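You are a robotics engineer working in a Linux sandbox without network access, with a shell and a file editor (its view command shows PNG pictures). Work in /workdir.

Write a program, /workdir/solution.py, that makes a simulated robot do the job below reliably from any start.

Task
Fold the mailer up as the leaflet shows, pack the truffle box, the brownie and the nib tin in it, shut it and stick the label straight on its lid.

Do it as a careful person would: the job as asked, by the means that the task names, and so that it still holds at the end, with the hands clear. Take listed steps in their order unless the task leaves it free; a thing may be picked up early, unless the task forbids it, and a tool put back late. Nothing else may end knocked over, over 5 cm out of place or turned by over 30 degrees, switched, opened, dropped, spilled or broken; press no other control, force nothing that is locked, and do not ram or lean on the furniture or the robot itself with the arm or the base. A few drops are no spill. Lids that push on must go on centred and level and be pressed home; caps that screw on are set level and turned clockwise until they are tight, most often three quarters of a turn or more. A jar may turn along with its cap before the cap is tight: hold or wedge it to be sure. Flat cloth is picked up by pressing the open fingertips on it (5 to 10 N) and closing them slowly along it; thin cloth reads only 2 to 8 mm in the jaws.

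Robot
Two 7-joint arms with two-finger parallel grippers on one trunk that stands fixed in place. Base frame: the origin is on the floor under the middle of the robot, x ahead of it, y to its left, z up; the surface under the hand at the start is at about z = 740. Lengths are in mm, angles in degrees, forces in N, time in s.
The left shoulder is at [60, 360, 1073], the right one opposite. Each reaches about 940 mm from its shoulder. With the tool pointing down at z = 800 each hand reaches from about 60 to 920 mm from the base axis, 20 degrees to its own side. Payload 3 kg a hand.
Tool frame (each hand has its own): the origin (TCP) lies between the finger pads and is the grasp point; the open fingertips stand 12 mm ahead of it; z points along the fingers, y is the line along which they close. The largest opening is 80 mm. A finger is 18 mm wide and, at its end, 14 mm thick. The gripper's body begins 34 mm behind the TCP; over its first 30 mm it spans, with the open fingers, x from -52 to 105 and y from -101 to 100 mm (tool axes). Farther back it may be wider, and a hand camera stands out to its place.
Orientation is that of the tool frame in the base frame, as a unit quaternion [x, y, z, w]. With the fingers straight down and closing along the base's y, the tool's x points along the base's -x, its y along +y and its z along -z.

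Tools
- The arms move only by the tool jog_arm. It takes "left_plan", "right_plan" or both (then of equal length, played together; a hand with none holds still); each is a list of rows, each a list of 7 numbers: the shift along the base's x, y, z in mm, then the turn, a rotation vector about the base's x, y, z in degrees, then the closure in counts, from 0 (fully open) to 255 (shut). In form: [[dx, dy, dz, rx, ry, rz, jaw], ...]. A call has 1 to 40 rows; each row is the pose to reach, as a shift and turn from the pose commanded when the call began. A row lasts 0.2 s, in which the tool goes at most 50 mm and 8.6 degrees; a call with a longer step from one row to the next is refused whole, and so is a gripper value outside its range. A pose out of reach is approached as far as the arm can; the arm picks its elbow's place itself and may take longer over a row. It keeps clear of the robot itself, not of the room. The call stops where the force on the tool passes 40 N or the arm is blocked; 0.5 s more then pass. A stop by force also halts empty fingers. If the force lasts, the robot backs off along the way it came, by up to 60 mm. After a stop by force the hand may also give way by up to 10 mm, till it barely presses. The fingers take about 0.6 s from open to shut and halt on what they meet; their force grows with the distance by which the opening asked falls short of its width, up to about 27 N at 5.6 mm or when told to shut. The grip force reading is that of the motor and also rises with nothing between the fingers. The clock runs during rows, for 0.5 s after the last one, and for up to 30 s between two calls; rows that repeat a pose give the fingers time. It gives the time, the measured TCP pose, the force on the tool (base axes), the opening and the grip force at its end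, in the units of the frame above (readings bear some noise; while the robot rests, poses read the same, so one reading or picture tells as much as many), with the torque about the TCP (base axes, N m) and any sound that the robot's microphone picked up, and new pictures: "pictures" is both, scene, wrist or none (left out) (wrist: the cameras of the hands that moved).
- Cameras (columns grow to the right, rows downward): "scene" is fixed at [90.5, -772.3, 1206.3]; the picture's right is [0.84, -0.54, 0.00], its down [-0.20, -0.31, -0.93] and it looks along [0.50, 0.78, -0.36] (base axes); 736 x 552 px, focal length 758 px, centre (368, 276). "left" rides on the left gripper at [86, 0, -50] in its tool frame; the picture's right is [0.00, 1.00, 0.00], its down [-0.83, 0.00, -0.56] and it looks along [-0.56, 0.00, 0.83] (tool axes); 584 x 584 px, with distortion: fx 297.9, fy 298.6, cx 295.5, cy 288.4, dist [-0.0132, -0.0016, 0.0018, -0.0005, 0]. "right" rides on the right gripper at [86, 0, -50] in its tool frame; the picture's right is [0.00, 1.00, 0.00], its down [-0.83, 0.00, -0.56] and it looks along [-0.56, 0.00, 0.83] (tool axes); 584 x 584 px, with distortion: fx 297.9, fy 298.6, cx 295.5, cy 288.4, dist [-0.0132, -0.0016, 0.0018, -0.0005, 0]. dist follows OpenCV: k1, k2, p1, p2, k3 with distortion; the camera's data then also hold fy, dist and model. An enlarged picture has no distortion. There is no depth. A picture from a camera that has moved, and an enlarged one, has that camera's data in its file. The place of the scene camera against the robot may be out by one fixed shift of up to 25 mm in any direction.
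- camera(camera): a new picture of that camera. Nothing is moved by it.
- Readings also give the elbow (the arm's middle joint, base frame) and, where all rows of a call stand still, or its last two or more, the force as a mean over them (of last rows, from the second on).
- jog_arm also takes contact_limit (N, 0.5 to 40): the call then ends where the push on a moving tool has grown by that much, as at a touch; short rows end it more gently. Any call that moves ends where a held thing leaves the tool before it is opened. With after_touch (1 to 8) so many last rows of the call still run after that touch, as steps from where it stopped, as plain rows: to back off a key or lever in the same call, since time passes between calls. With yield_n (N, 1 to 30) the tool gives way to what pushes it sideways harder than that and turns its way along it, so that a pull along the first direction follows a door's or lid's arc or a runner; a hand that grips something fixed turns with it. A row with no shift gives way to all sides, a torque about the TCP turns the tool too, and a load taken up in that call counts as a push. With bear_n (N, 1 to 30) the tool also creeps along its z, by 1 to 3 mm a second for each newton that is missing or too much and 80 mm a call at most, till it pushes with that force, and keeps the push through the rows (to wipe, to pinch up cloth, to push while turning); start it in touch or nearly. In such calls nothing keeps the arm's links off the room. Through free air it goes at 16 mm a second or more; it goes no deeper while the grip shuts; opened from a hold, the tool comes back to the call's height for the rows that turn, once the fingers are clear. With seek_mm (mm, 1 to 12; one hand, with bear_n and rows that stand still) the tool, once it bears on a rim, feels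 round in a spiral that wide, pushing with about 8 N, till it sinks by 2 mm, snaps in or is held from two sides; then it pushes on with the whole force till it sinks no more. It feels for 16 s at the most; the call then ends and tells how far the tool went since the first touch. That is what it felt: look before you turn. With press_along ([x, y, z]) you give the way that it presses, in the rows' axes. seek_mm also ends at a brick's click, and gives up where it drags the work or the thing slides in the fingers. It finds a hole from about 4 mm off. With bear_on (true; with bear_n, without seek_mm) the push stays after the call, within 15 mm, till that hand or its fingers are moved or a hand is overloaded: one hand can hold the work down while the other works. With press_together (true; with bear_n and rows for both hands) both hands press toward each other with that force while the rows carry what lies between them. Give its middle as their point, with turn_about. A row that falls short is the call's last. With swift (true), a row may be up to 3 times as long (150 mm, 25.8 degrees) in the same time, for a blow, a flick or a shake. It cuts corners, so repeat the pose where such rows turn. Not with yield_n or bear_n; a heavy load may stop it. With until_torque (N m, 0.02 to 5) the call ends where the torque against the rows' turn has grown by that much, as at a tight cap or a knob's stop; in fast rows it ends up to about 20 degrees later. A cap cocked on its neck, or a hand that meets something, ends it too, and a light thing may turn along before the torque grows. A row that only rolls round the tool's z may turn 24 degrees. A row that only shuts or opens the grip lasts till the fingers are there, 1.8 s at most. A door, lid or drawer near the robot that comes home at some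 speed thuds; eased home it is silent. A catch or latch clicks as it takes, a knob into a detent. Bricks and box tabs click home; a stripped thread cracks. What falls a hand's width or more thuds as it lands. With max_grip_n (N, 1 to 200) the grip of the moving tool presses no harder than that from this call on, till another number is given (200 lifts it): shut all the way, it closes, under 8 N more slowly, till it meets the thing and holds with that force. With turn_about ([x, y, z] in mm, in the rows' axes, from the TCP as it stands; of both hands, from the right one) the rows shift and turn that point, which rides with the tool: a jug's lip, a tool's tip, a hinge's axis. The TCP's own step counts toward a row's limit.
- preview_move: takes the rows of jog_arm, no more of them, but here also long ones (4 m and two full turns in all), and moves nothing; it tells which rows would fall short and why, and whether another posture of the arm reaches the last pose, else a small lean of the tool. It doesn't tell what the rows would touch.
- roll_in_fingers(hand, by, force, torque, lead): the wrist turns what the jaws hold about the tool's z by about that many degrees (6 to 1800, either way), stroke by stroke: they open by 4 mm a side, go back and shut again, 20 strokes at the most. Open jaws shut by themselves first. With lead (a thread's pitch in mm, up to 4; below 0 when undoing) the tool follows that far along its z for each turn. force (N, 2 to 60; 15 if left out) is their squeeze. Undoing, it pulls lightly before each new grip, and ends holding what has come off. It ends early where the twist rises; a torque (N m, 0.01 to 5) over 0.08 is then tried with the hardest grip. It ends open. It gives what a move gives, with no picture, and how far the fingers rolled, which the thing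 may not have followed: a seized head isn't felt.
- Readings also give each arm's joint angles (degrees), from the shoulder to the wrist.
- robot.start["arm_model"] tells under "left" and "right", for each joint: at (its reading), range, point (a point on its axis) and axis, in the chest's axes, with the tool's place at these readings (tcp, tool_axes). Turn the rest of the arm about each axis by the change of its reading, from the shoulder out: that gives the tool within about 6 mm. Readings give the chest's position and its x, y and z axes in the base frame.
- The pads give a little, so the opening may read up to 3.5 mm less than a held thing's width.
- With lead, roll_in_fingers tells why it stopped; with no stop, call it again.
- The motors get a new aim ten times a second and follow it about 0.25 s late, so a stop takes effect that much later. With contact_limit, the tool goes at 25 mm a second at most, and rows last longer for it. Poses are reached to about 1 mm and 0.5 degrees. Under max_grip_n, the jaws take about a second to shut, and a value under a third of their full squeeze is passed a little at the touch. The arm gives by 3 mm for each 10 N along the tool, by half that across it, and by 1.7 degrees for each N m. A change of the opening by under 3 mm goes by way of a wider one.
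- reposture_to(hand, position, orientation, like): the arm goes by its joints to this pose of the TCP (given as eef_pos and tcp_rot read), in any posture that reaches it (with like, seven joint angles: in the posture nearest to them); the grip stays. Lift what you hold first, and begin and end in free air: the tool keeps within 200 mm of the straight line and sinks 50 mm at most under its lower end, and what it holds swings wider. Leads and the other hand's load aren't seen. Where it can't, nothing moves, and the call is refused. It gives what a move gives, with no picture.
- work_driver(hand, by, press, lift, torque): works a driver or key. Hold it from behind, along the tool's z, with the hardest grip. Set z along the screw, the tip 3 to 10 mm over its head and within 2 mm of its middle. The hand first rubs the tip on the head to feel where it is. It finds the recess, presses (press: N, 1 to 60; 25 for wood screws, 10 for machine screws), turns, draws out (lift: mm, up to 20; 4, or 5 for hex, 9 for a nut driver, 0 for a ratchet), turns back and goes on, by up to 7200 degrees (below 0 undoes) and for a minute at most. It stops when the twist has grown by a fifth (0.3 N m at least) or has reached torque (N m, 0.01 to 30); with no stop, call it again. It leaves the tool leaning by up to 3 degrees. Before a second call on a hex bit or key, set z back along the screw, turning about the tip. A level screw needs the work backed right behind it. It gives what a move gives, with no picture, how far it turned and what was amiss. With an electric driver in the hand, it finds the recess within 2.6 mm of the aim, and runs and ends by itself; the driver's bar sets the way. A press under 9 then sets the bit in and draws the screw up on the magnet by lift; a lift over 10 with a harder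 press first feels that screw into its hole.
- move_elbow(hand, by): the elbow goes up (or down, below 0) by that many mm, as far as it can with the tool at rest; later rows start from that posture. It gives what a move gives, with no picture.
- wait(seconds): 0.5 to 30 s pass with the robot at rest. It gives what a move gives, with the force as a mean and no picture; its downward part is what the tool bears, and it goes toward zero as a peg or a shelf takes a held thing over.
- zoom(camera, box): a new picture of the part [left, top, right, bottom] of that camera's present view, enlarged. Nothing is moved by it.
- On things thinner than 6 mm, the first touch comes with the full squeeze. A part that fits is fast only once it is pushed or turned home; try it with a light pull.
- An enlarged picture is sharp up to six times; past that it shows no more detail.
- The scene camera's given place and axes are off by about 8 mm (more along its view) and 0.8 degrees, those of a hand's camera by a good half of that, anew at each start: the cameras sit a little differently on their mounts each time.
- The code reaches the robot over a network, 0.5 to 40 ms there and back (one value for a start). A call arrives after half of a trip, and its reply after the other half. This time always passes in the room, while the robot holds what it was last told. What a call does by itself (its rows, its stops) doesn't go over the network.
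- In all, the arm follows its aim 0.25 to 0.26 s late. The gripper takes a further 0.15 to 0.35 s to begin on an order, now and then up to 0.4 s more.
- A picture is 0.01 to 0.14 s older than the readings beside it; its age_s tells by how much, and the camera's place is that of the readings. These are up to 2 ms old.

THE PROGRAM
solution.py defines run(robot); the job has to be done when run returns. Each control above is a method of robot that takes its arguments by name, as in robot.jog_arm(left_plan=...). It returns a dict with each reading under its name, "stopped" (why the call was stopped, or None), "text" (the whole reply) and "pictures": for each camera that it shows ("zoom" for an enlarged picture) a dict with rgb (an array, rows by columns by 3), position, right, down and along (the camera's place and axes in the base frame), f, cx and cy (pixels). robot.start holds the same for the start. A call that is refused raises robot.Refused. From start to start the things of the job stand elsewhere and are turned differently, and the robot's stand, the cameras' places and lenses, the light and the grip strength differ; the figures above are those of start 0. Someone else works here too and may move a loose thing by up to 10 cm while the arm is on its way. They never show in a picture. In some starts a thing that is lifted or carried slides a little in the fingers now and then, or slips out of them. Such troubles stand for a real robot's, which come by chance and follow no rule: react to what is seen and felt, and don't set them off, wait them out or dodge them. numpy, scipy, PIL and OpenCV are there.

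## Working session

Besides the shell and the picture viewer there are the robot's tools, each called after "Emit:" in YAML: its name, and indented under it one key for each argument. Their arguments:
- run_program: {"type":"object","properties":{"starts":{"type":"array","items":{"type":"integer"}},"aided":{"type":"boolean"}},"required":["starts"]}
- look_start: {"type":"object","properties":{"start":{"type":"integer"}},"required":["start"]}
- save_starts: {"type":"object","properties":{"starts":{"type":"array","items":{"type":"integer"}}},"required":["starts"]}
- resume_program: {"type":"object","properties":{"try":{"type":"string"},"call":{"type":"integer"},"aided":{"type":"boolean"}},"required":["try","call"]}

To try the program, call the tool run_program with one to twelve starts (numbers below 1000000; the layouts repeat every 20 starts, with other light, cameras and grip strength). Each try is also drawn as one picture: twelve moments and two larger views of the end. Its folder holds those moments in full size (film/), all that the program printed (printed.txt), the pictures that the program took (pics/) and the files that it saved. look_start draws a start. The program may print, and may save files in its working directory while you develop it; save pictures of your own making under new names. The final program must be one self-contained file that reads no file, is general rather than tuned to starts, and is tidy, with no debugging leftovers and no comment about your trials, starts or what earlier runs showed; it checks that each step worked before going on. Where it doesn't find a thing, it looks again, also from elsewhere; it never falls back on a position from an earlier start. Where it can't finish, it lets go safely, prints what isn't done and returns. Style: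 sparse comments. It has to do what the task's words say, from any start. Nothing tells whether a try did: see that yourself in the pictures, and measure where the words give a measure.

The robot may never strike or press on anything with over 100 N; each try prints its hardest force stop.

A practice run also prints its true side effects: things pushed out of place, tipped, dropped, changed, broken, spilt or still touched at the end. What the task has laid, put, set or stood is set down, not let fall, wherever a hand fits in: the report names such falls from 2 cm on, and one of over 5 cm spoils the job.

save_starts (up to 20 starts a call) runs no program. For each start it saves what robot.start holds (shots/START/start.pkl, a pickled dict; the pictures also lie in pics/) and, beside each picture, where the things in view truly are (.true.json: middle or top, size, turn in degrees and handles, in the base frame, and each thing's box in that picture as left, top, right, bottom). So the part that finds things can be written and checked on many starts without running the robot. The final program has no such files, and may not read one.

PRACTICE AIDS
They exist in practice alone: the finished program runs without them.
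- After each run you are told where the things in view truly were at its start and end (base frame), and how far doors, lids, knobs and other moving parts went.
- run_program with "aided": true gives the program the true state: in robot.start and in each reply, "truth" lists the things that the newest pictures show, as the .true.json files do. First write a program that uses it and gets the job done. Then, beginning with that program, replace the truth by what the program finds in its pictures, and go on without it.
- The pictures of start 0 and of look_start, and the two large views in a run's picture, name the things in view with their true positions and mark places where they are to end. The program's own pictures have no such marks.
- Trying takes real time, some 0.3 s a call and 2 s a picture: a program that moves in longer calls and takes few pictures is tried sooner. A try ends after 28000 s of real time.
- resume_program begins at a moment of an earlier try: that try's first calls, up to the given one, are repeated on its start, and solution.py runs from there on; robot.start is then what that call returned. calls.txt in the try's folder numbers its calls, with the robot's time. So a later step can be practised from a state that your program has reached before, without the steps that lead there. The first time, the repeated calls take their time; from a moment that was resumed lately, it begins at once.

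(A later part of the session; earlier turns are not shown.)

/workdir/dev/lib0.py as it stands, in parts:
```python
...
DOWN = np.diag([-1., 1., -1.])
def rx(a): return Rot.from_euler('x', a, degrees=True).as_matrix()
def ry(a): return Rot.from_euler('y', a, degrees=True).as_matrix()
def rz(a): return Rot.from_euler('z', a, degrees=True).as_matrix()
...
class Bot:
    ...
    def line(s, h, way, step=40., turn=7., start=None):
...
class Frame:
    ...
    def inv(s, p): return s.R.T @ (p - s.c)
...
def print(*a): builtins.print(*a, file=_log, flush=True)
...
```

```bash
/workdir/L 1 700 | sed 's/ er=[^]]*]//; s/stop=None//'
```

```text
/workdir/runs/013_start19
[1] up t=16.9  | r p=[412.   21.5 806.9] e=[ 1.9 -0.3  1.6] F=[-8.6 -2.5  6.7] w=39.1
     {'front wall': 61.0} [([506.0, 11.0, 741.0], -96.0, 0)]
     {'front wall': 26.6} [([506.0, 11.0, 741.0], -96.0, 0)]
     {'front wall': 26.6} [([506.0, 11.0, 741.0], -96.0, 0)]
[4] -100 t=23.5  | r p=[409.8  21.4 767.8] e=[ 2.8 -0.1 -2.2] F=[-3.5  0.4  0.1] w=39.1
     {'front wall': 49.8} [([506.0, 11.0, 741.0], -96.0, 0)]
     {'front wall': 31.5} [([506.0, 11.0, 741.0], -96.0, 0)]
[6] -85 t=27.9  | r p=[422.9  21.9 776.8] e=[ 0.9  2.  -1.2] F=[-6.8  0.8 -0.3] w=39.1
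     {'front wall': 66.7} [([506.0, 11.0, 741.0], -96.0, 0)]
     {'front wall': 32.2} [([506.0, 11.0, 741.0], -96.0, 0)]
[8] -72 t=32.1  | r p=[436.3  19.6 782.8] e=[ 1.4  1.1 -2.2] F=[-4.9 -0.9 -1.1] w=38.9
     {'front wall': 91.9} [([506.0, 11.0, 741.0], -96.0, 0)]
     {'front wall': 45.4} [([506.0, 11.0, 741.0], -96.0, 0)]
[10] -60 t=36.8  | r p=[448.2  18.9 781.8] e=[ 1.4  1.6 -3.2] F=[-5.4  0.9 -1.7] w=39.1
     {'front wall': 111.2} [([506.0, 11.0, 741.0], -96.0, 0)]
     {'front wall': 56.2} [([506.0, 11.0, 741.0], -96.0, 0)]
[12] -45 t=42.0  | r p=[463.   16.4 783.6] e=[ 1.3  0.7 -1.4] F=[-4.1 -0.4 -1. ] w=39.2
     {'front wall': 128.4} [([506.0, 11.0, 741.0], -96.0, 0)]
     {'front wall': 65.8} [([506.0, 11.0, 741.0], -96.0, 0)]
[14] -35 t=47.7  | r p=[471.7  16.7 780.9] e=[ 0.   2.  -1.1] F=[-6.9  1.7  1.3] w=39.1
     {'front wall': 137.5, 'left front ear': -5.4, 'right front ear': -5.4} [([507.0, 11.0, 741.0], -96.0, 0)]
     {'front wall': 72.9, 'left front ear': -0.9, 'right front ear': -0.9} [([507.0, 11.0, 741.0], -96.0, 0)]
     {'front wall': 72.8, 'left front ear': -0.9, 'right front ear': -0.9} [([507.0, 11.0, 741.0], -96.0, 0)]
     {'front wall': 72.8, 'left front ear': -0.9, 'right front ear': -0.9} [([507.0, 11.0, 741.0], -96.0, 0)]
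```

```bash
cd /workdir
python3 - <<'E'
import pickle,cv2,numpy as np
tiles=[]
S=0.42
x=np.arange(1050,100,-1/S); y=np.arange(600,-560,-1/S)
X,Y=np.meshgrid(x,y,indexing='ij'); P=np.stack([X,Y,np.full_like(X,741)],-1)
for i in range(20):
    s=pickle.load(open(f'shots/{i}/start.pkl','rb'))
    z=s['pictures']['scene']
    d=P-z['position']; w=d@z['along']
    im=cv2.remap(z['rgb'],(z['cx']+z['f']*(d@z['right'])/w).astype('f4'),(z['cy']+z['f']*(d@z['down'])/w).astype('f4'),cv2.INTER_LINEAR)
    for g in range(200,1001,200): cv2.line(im,(0,int((1050-g)*S)),(999,int((1050-g)*S)),(0,200,255),1); cv2.putText(im,str(g),(0,int((1050-g)*S)),0,.4,(255,255,0))
    for g in range(-400,601,200): cv2.line(im,(int((600-g)*S),0),(int((600-g)*S),999),(255,0,0) if g==0 else (0,200,255),1)
    cv2.putText(im,str(i),(440,390),0,.8,(255,255,0),2)
    tiles.append(im)
cv2.imwrite('/tmp/maps.png',np.vstack([np.hstack(tiles[r*4:r*4+4]) for r in range(5)])[...,::-1])
E
```

```text
(no output)
```

View /tmp/maps.png

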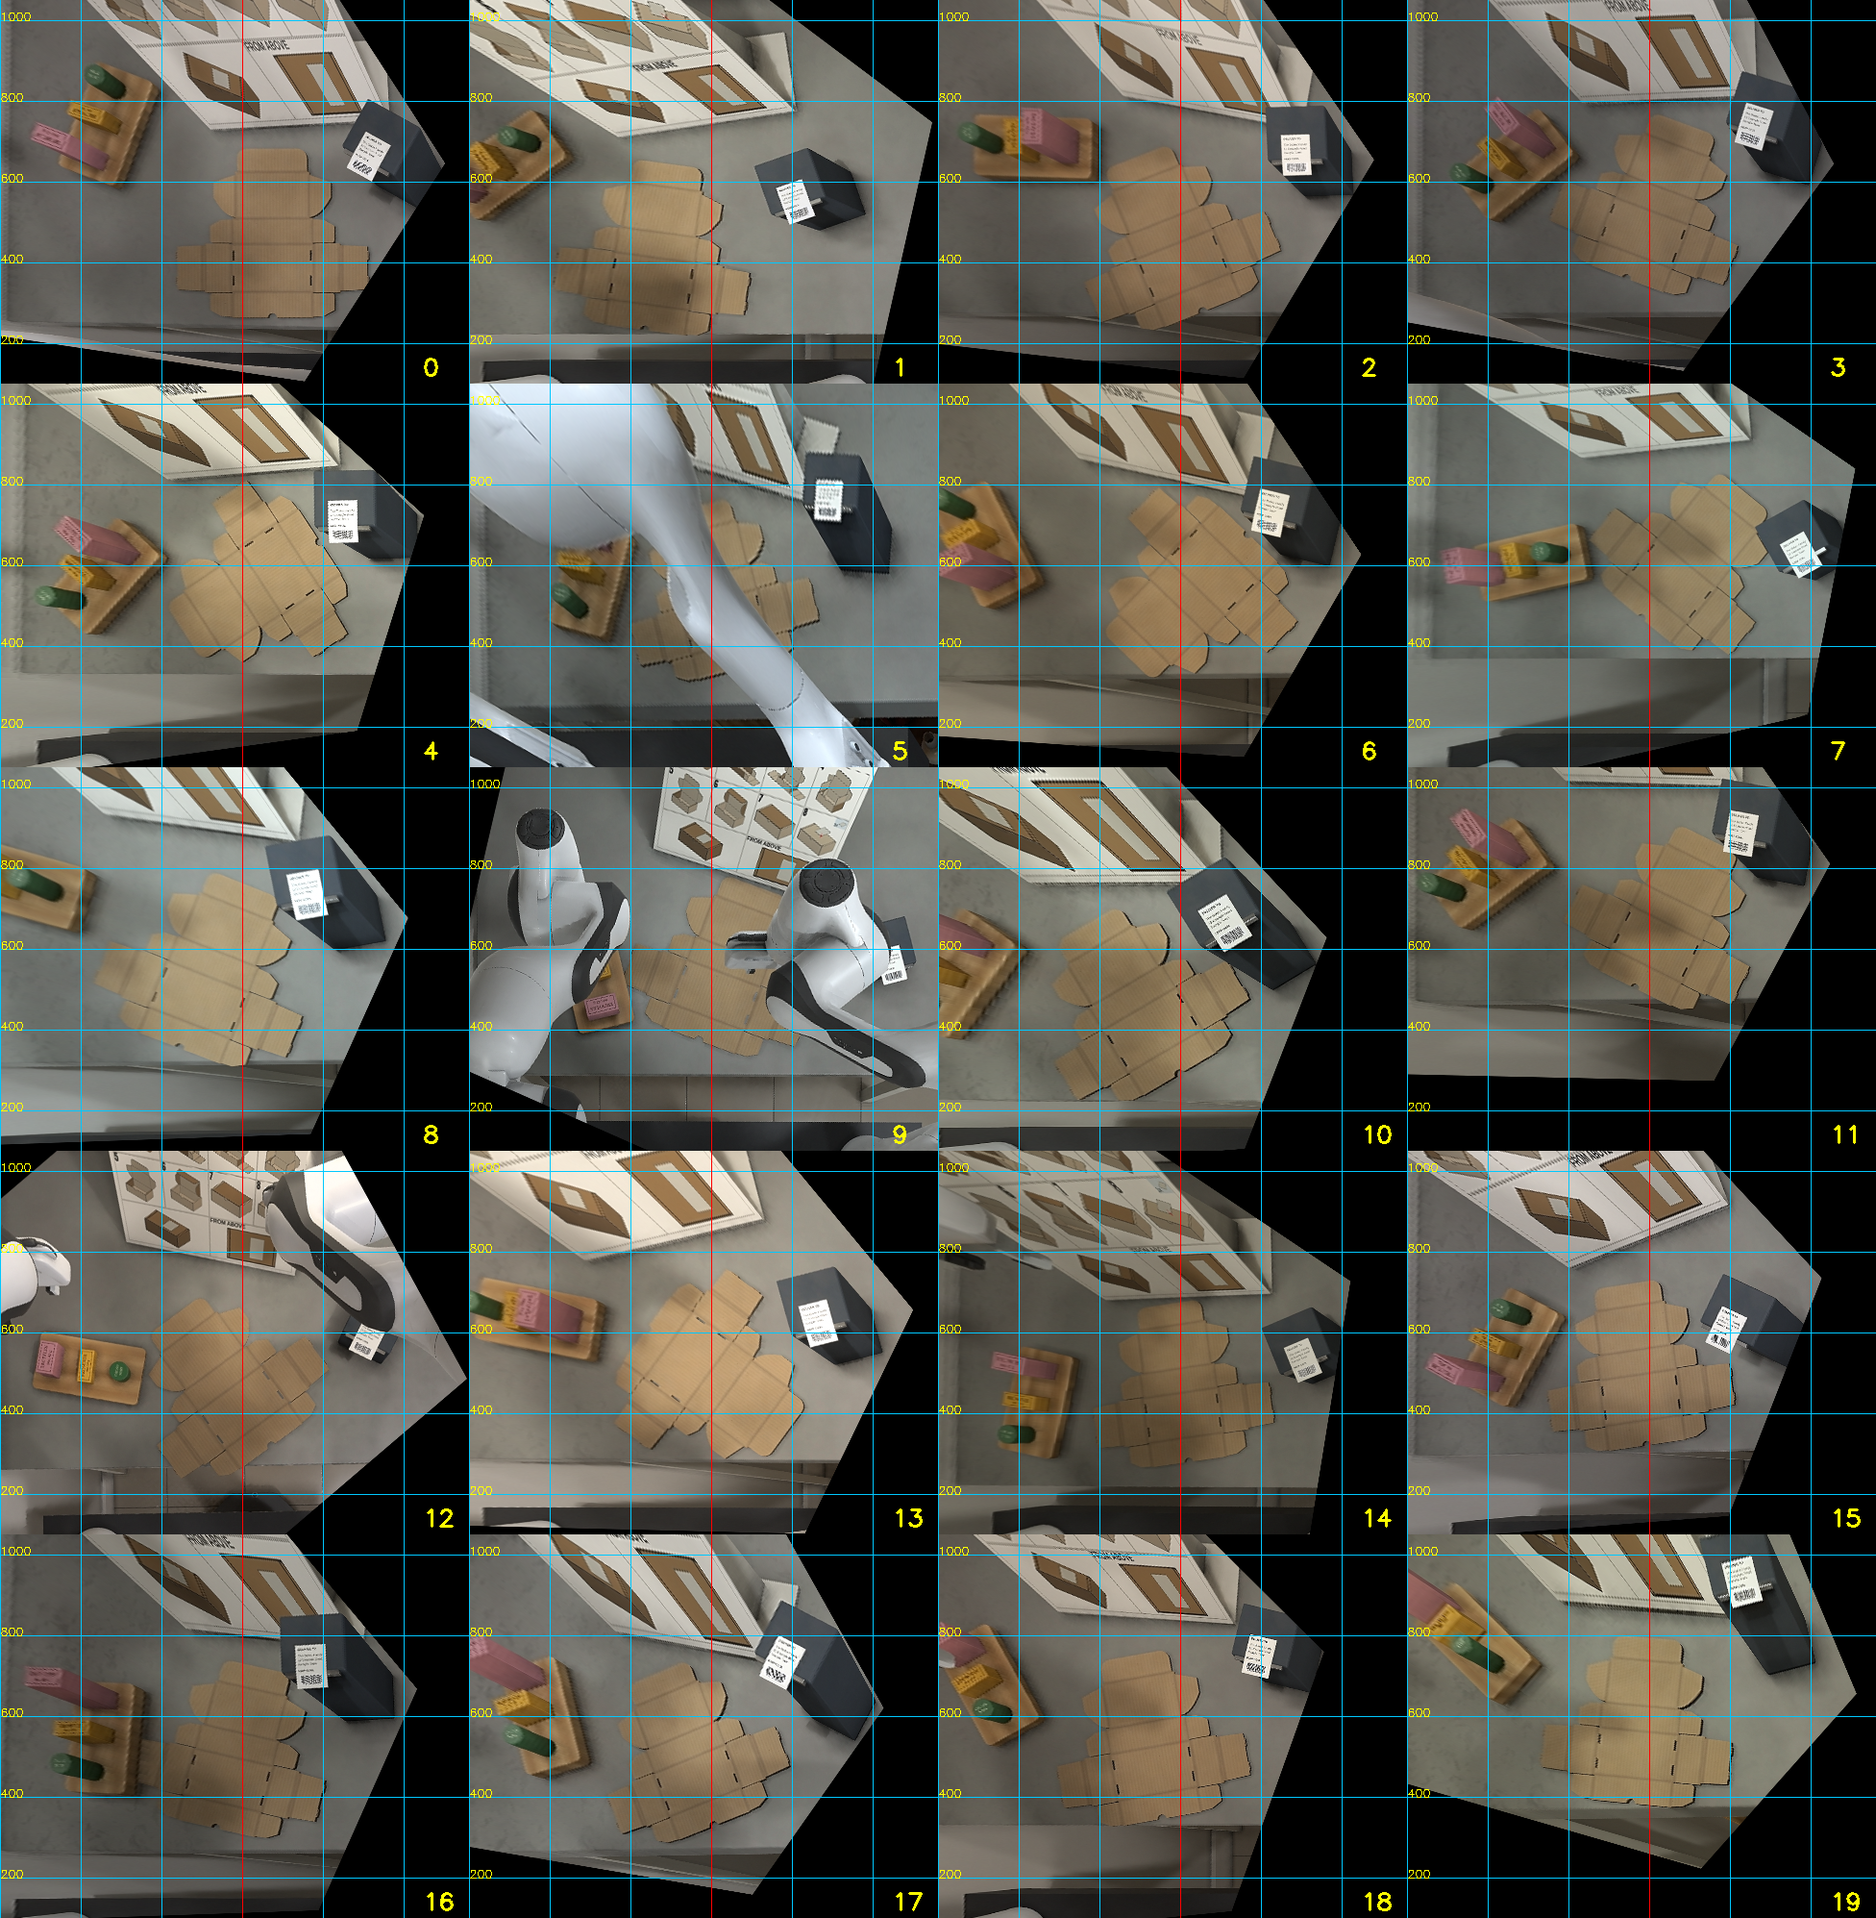

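```bash
cd /workdir
cd dev; cat > kin.py <<'E'
import numpy as np, pickle
from scipy.spatial.transform import Rotation as Rot
from scipy.optimize import least_squares
np.set_printoptions(precision=0, suppress=True, linewidth=200)
DOWN = np.diag([-1., 1., -1.])
def rx(a): return Rot.from_euler('x', a, degrees=True).as_matrix()
def ry(a): return Rot.from_euler('y', a, degrees=True).as_matrix()
def rz(a): return Rot.from_euler('z', a, degrees=True).as_matrix()
def V(*a): return np.array(a, float)
AM = pickle.load(open('/workdir/shots/0/start.pkl', 'rb'))['arm_model']
def rod(a, t):
    K = np.array([[0, -a[2], a[1]], [a[2], 0, -a[0]], [-a[1], a[0], 0]])
    return np.eye(3) + np.sin(t) * K + (1 - np.cos(t)) * K @ K
def fk(h, q):
    m = AM[h]; R = np.eye(3); t = V(0, 0, 1073); P = []; A = []
    for k in range(7):
        a = V(*m['axis'][k]); a /= np.linalg.norm(a); p = V(*m['point'][k])
        P.append(R @ p + t); A.append(R @ a)
        Q = rod(a, np.radians(q[k] - m['at'][k])); t = t + R @ (p - Q @ p); R = R @ Q
    return R @ V(*m['tcp']) + t, R @ np.array(m['tool_axes']).T, np.array(P), np.array(A)
def ik(h, p, R, q0, it=150):
    lo, hi = np.array(AM[h]['range']).T; q = np.array(q0, float)
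    for i in range(it):
        t, Q, P, A = fk(h, q)
        e = np.r_[(p - t) / 300, Rot.from_matrix(R @ Q.T).as_rotvec()]
        J = np.vstack([np.cross(A, t - P).T / 300, A.T])
        Ji = J.T @ np.linalg.inv(J @ J.T + 1e-4 * np.eye(6))
        g = 1 / np.maximum(q - lo, 1) ** 2 - 1 / np.maximum(hi - q, 1) ** 2
        g = 20 * g - 0.0015 * V(0, 0, q[2], 0, 0, 0, 0)
        d = Ji @ e + (np.eye(7) - Ji @ J) @ np.clip(g, -.1, .1)
        d *= min(1, .2 / np.abs(d).max())
        q = np.clip(q + np.degrees(d), lo + 1, hi - 1)
    return q, np.linalg.norm(e[:3]) * 300 + np.degrees(np.linalg.norm(e[3:])), min((q - lo).min(), (hi - q).min()), P
def best(h, p, R):
    out = []
    for q7 in (-150, -45, 60):
        q0 = list(AM[h]['at']); q0[6] = q7
        out.append(ik(h, p, R, q0))
    return min(out, key=lambda o: (o[1] > 2, -o[2]))
if __name__ == '__main__':
    T = [('H2', 'left', (-20, 0, 15), DOWN), ('H2r', 'right', (-20, 0, 15), DOWN),
         ('wing under', 'right', (228, -100, 15), rx(25) @ rz(90) @ DOWN), ('wing top', 'right', (228, -100, 15), rx(42) @ rz(-90) @ DOWN),
         ('tuck', 'right', (290, 0, 12), DOWN),
         ('H3 top', 'left', (0, 160, 18), rx(-45) @ rz(90) @ DOWN), ('H3 under', 'left', (0, 160, 18), rx(-25) @ rz(-90) @ DOWN),
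         ('front', 'right', (-126, 50, 12), DOWN), ('lid end', 'right', (-100, -100, 60), rx(25) @ rz(90) @ DOWN),
         ('ear', 'left', (60, 135, 30), rx(-60) @ rz(90) @ DOWN), ('ear', 'left', (-60, 135, 30), rx(-60) @ rz(90) @ DOWN), ('ear in', 'left', (0, 70, 30), rx(-60) @ rz(90) @ DOWN),
         ('side', 'left', (0, 270, 12), DOWN), ('side r', 'right', (0, -270, 12), DOWN), ('pinchf', 'right', (-56, -70, 50), rx(20) @ rz(90) @ DOWN),
         ('wingside', 'left', (40, 90, 125), rx(-80) @ rz(90) @ DOWN)]
    for n, h, p, R in T:
        for x in (390, 530):
            q, e, m, P = best(h, V(x, -30, 740) + p, R)
            print(f'{n:11s}{h:6s}{x} q={q} err={e:.0f} margin={m:.0f} elbow={P[3]} wrist={P[5]}')
E
python3 kin.py
```

```text
H2         left  390 q=[ 52.  29.  -1. 135.   1.  16.  51.] err=0 margin=39 elbow=[ 199.  182. 1309.] wrist=[314.  38. 962.]
H2         left  530 q=[ 42.  39.  -1. 115.   1.  27.  40.] err=0 margin=59 elbow=[ 256.  186. 1268.] wrist=[443.  27. 962.]
H2r        right 390 q=[ 50.  25.  -2. 143.   5.  11.  43.] err=0 margin=31 elbow=[ 197. -201. 1323.] wrist=[305. -90. 962.]
H2r        right 530 q=[ 38.  35.  -2. 123.   3.  22.  34.] err=0 margin=51 elbow=[ 256. -208. 1286.] wrist=[437. -80. 962.]
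wing under right 390 q=[  18.   39.    3.  114.   52.   28. -117.] err=0 margin=60 elbow=[ 311. -275. 1265.] wrist=[ 540. -181.  959.]
wing under right 530 q=[  14.   57.    2.   80.   35.   42. -102.] err=0 margin=42 elbow=[ 361. -285. 1175.] wrist=[ 672. -201.  950.]
wing top   right 390 q=[ 16.  41.  -0. 112.  75.  42.  41.] err=0 margin=58 elbow=[ 320. -287. 1257.] wrist=[ 560. -219.  953.]
wing top   right 530 q=[11. 59. -0. 78. 58. 51. 59.] err=0 margin=40 elbow=[ 367. -298. 1165.] wrist=[ 682. -235.  939.]
tuck       right 390 q=[28. 53. -0. 86.  0. 41. 28.] err=0 margin=46 elbow=[ 326. -217. 1197.] wrist=[602. -71. 959.]
tuck       right 530 q=[23. 80. -0. 34.  0. 66. 23.] err=30 margin=19 elbow=[ 354. -232. 1009.] wrist=[712. -77. 963.]
H3 top     left  390 q=[ 24.  23.   1. 148. 106.  42.  12.] err=0 margin=26 elbow=[ 242.  277. 1331.] wrist=[371. 216. 965.]
H3 top     left  530 q=[ 18.  33.   0. 127.  87.  42.  29.] err=0 margin=47 elbow=[ 290.  286. 1292.] wrist=[488. 222. 959.]
H3 under   left  390 q=[  37.   22.   -1.  146.   99.   20. -150.] err=0 margin=28 elbow=[ 215.  244. 1336.] wrist=[346. 148. 978.]
H3 under   left  530 q=[  26.   31.   -0.  128.   69.   24. -129.] err=0 margin=46 elbow=[ 271.  258. 1300.] wrist=[462. 167. 969.]
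front      right 390 q=[ 65.  24.  -2. 147.   6.   9.  57.] err=0 margin=27 elbow=[ 149. -174. 1327.] wrist=[216. -54. 959.]
front      right 530 q=[ 51.  31.  -2. 132.   4.  17.  45.] err=0 margin=42 elbow=[ 210. -182. 1302.] wrist=[342. -42. 959.]
lid end    right 390 q=[  47.    7.    1.  161.  112.   17. -151.] err=0 margin=13 elbow=[ 140. -271. 1377.] wrist=[ 248. -147. 1020.]
lid end    right 530 q=[  33.   16.   -0.  146.   80.   21. -134.] err=0 margin=28 elbow=[ 201. -269. 1353.] wrist=[ 367. -162. 1013.]
ear        left  390 q=[ 17.  30.   1. 138. 101.  57.  13.] err=0 margin=36 elbow=[ 278.  292. 1306.] wrist=[430. 242. 948.]
ear        left  530 q=[ 13.  41.   1. 115.  88.  57.  28.] err=0 margin=58 elbow=[ 323.  300. 1257.] wrist=[548. 246. 941.]
ear        left  390 q=[ 22.  23.   2. 155. 113.  59.   1.] err=0 margin=19 elbow=[ 245.  283. 1331.] wrist=[328. 240. 950.]
ear        left  530 q=[ 16.  31.   1. 135.  99.  57.  15.] err=0 margin=39 elbow=[ 284.  294. 1301.] wrist=[447. 242. 947.]
ear in     left  390 q=[ 29.  28.   2. 143. 115.  55.  10.] err=0 margin=31 elbow=[ 253.  252. 1314.] wrist=[375. 176. 949.]
ear in     left  530 q=[ 22.  38.   1. 122.  99.  54.  24.] err=0 margin=52 elbow=[ 299.  263. 1273.] wrist=[495. 179. 943.]
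side       left  390 q=[  7.  20.   3. 158. -40.   2.  50.] err=0 margin=16 elbow=[ 245.  332. 1341.] wrist=[334. 308. 959.]
side       left  530 q=[ 16.  29.  -1. 137.   3.  14.  12.] err=0 margin=37 elbow=[ 275.  299. 1311.] wrist=[444. 259. 959.]
side r     right 390 q=[ 27.  20.  -4. 159.  53.   2. -31.] err=0 margin=15 elbow=[ 229. -282. 1342.] wrist=[ 314. -256.  959.]
side r     right 530 q=[ 12.  28.  -4. 139.   7.  13.   2.] err=0 margin=35 elbow=[ 276. -319. 1315.] wrist=[ 442. -303.  959.]
pinchf     right 390 q=[  49.   14.   -0.  152.   97.   13. -136.] err=0 margin=22 elbow=[ 162. -241. 1360.] wrist=[ 273. -111. 1006.]
pinchf     right 530 q=[  35.   23.   -1.  137.   65.   18. -118.] err=0 margin=37 elbow=[ 224. -248. 1332.] wrist=[ 396. -133.  998.]
wingside   left  390 q=[ 16.  21.   1. 144. 105.  76.  14.] err=0 margin=30 elbow=[ 244.  304. 1337.] wrist=[409. 249. 985.]
wingside   left  530 q=[ 12.  34.   1. 121.  97.  75.  26.] err=0 margin=53 elbow=[ 299.  308. 1290.] wrist=[532. 250. 979.]
```

```bash
cd /workdir; ls; ls dev runs; cat dev/lib0.py; cat L
```

```text
L
dev
pics
runs
shots
solution.py
start0
dev:
e1.py
e2.py
e3.py
kin.py
lib0.py

runs:
002_start0
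003_start0
004_start19
005_start19
006_start19
007_start19
008_start19
009_start19
010_start19
011_start19
012_start19
013_start19
import numpy as np, json, pickle, time
from scipy.spatial.transform import Rotation as Rot
np.set_printoptions(precision=1, suppress=True, linewidth=200)
DOWN = np.diag([-1., 1., -1.])
def rx(a): return Rot.from_euler('x', a, degrees=True).as_matrix()
def ry(a): return Rot.from_euler('y', a, degrees=True).as_matrix()
def rz(a): return Rot.from_euler('z', a, degrees=True).as_matrix()
def rotvec(M): return np.degrees(Rot.from_matrix(M).as_rotvec())
def rotmat(v): return Rot.from_rotvec(np.radians(v)).as_matrix()
def V(*a): return np.array(a, float)
def jaw_of(w): return float(np.clip(255 * (1 - w / 80.), 0, 255))

class Bot:
    def __init__(s, robot):
        s.robot = robot; s.cmd = {}; s.jaw = {}; s.n = 0
        s.take(robot.start, False)
        for h in ('left', 'right'):
            s.cmd[h] = s.pose(h)
            w = s.r[h + '_grip_width']
            s.jaw[h] = 255 if w < 6 else 0 if w > 78 else jaw_of(w)
    def take(s, r, count=True):
        s.n += count
        if 'left_eef_pos' in r: s.r = r
        if r.get('truth'): s.truth = {t['name']: t for t in r['truth']}
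        return r
    def pose(s, h): return V(*s.r[h + '_eef_pos']), Rot.from_quat(s.r[h + '_tcp_rot']).as_matrix()
    def force(s, h): return V(*s.r[h + '_contact_force'])
    def sync(s, h): s.cmd[h] = s.pose(h)
    def call(s, name, **k): return s.take(getattr(s.robot, name)(**k))
    def play(s, paths, **kw):
        """paths: hand -> list of (p, R, jaw), one a row"""
        n = max(len(p) for p in paths.values())
        paths = {h: p + [p[-1]] * (n - len(p)) for h, p in paths.items()}
        pics = kw.pop('pictures', None)
        for i in range(0, n, 40):
            a = dict(kw)
            if pics and i + 40 >= n: a['pictures'] = pics
            for h, path in paths.items():
                p0, R0 = s.cmd[h]
                a[h + '_plan'] = [[*map(float, p - p0), *map(float, rotvec(R @ R0.T)), int(round(j))] for p, R, j in path[i:i + 40]]
            r = s.call('jog_arm', **a)
            for h, path in paths.items():
                p, R, j = path[min(i + 39, n - 1)]
                s.jaw[h] = j
                s.cmd[h] = s.pose(h) if r['stopped'] or 'bear_n' in kw else (p, R)
            if r['stopped']: break
        return r
    def line(s, h, way, step=40., turn=7., start=None):
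        p0, R0, j0 = start or (*s.cmd[h], s.jaw[h]); out = []
        for w in way:
            p = p0 if w[0] is None else V(*w[0]); R = R0 if len(w) < 2 or w[1] is None else w[1]
            j = j0 if len(w) < 3 or w[2] is None else w[2]
            st = w[3] if len(w) > 3 else step
            v = rotvec(R @ R0.T)
            n = max(1, int(np.ceil(max(np.linalg.norm(p - p0) / st, np.linalg.norm(v) / turn) - 1e-6)))
            out += [(p0 + (p - p0) * k / n, rotmat(v * k / n) @ R0, j) for k in range(1, n + 1)]
            p0, R0, j0 = p, R, j
        return out
    def go(s, h, *way, step=40., turn=7., hold=0, **kw):
        rows = s.line(h, way, step, turn)
        return s.play({h: rows + [rows[-1]] * hold}, **kw)
    def go2(s, ways, step=40., turn=7., hold=0, **kw):
        P = {h: s.line(h, w, step, turn) for h, w in ways.items()}
        return s.play({h: r + [r[-1]] * hold for h, r in P.items()}, **kw)
    def show(s, tag='', hands=('left', 'right')):
        t = f"[{s.n}] {tag} t={s.r['clock']:.1f} stop={str(s.r.get('stopped'))[:60]}"
        for h in hands:
            p, R = s.pose(h)
            t += f" | {h[0]} p={p} e={p - s.cmd[h][0]} er={rotvec(R @ s.cmd[h][1].T)} F={s.force(h)} w={s.r[h + '_grip_width']}"
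        snd = [l for l in s.r['text'].split('\n') if 'sound' in l or 'hear' in l]
        print(t, *snd)
    def angles(s):
        print('    ', {n[7:]: t['now'] for n, t in s.truth.items() if 'now' in t and abs(t['now']) > .4}, [(t['centre'], t['yaw'], t['tilt']) for n, t in s.truth.items() if n == 'mailer'])
    def fix(s, h, p=None, R=None, n=2):
        for _ in range(n):
            q, Q = s.pose(h)
            p = s.cmd[h][0] if p is None else p; R = s.cmd[h][1] if R is None else R
            if np.linalg.norm(q - p) < .6: break
            s.sync(h); s.go(h, (p, R), hold=1)
        s.sync(h)
class Frame:
    def __init__(s, c, yaw): s.c = V(c[0], c[1], 740); s.R = rz(yaw); s.yaw = yaw
    def __call__(s, u, v, z): return s.c + s.R @ V(u, v, z)
    def inv(s, p): return s.R.T @ (p - s.c)
def true_frame(b):
    m = b.truth['mailer']; return Frame(m['centre'], m['yaw'] + 90)
_log = open('log.txt', 'w')
import builtins
def print(*a): builtins.print(*a, file=_log, flush=True)
def preview(b, tg):
    a = {}
    for h, (p, R) in tg.items():
        p0, R0 = b.cmd[h]
        a[h + '_plan'] = [[*map(float, p - p0), *map(float, rotvec(R @ R0.T)), int(b.jaw[h])]]
    return b.call('preview_move', **a)
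#!/bin/bash
d=$(ls -d /workdir/runs/* | sort -V | tail -${1:-1} | head -1); echo $d; cut -c1-${2:-260} $d/log.txt
```

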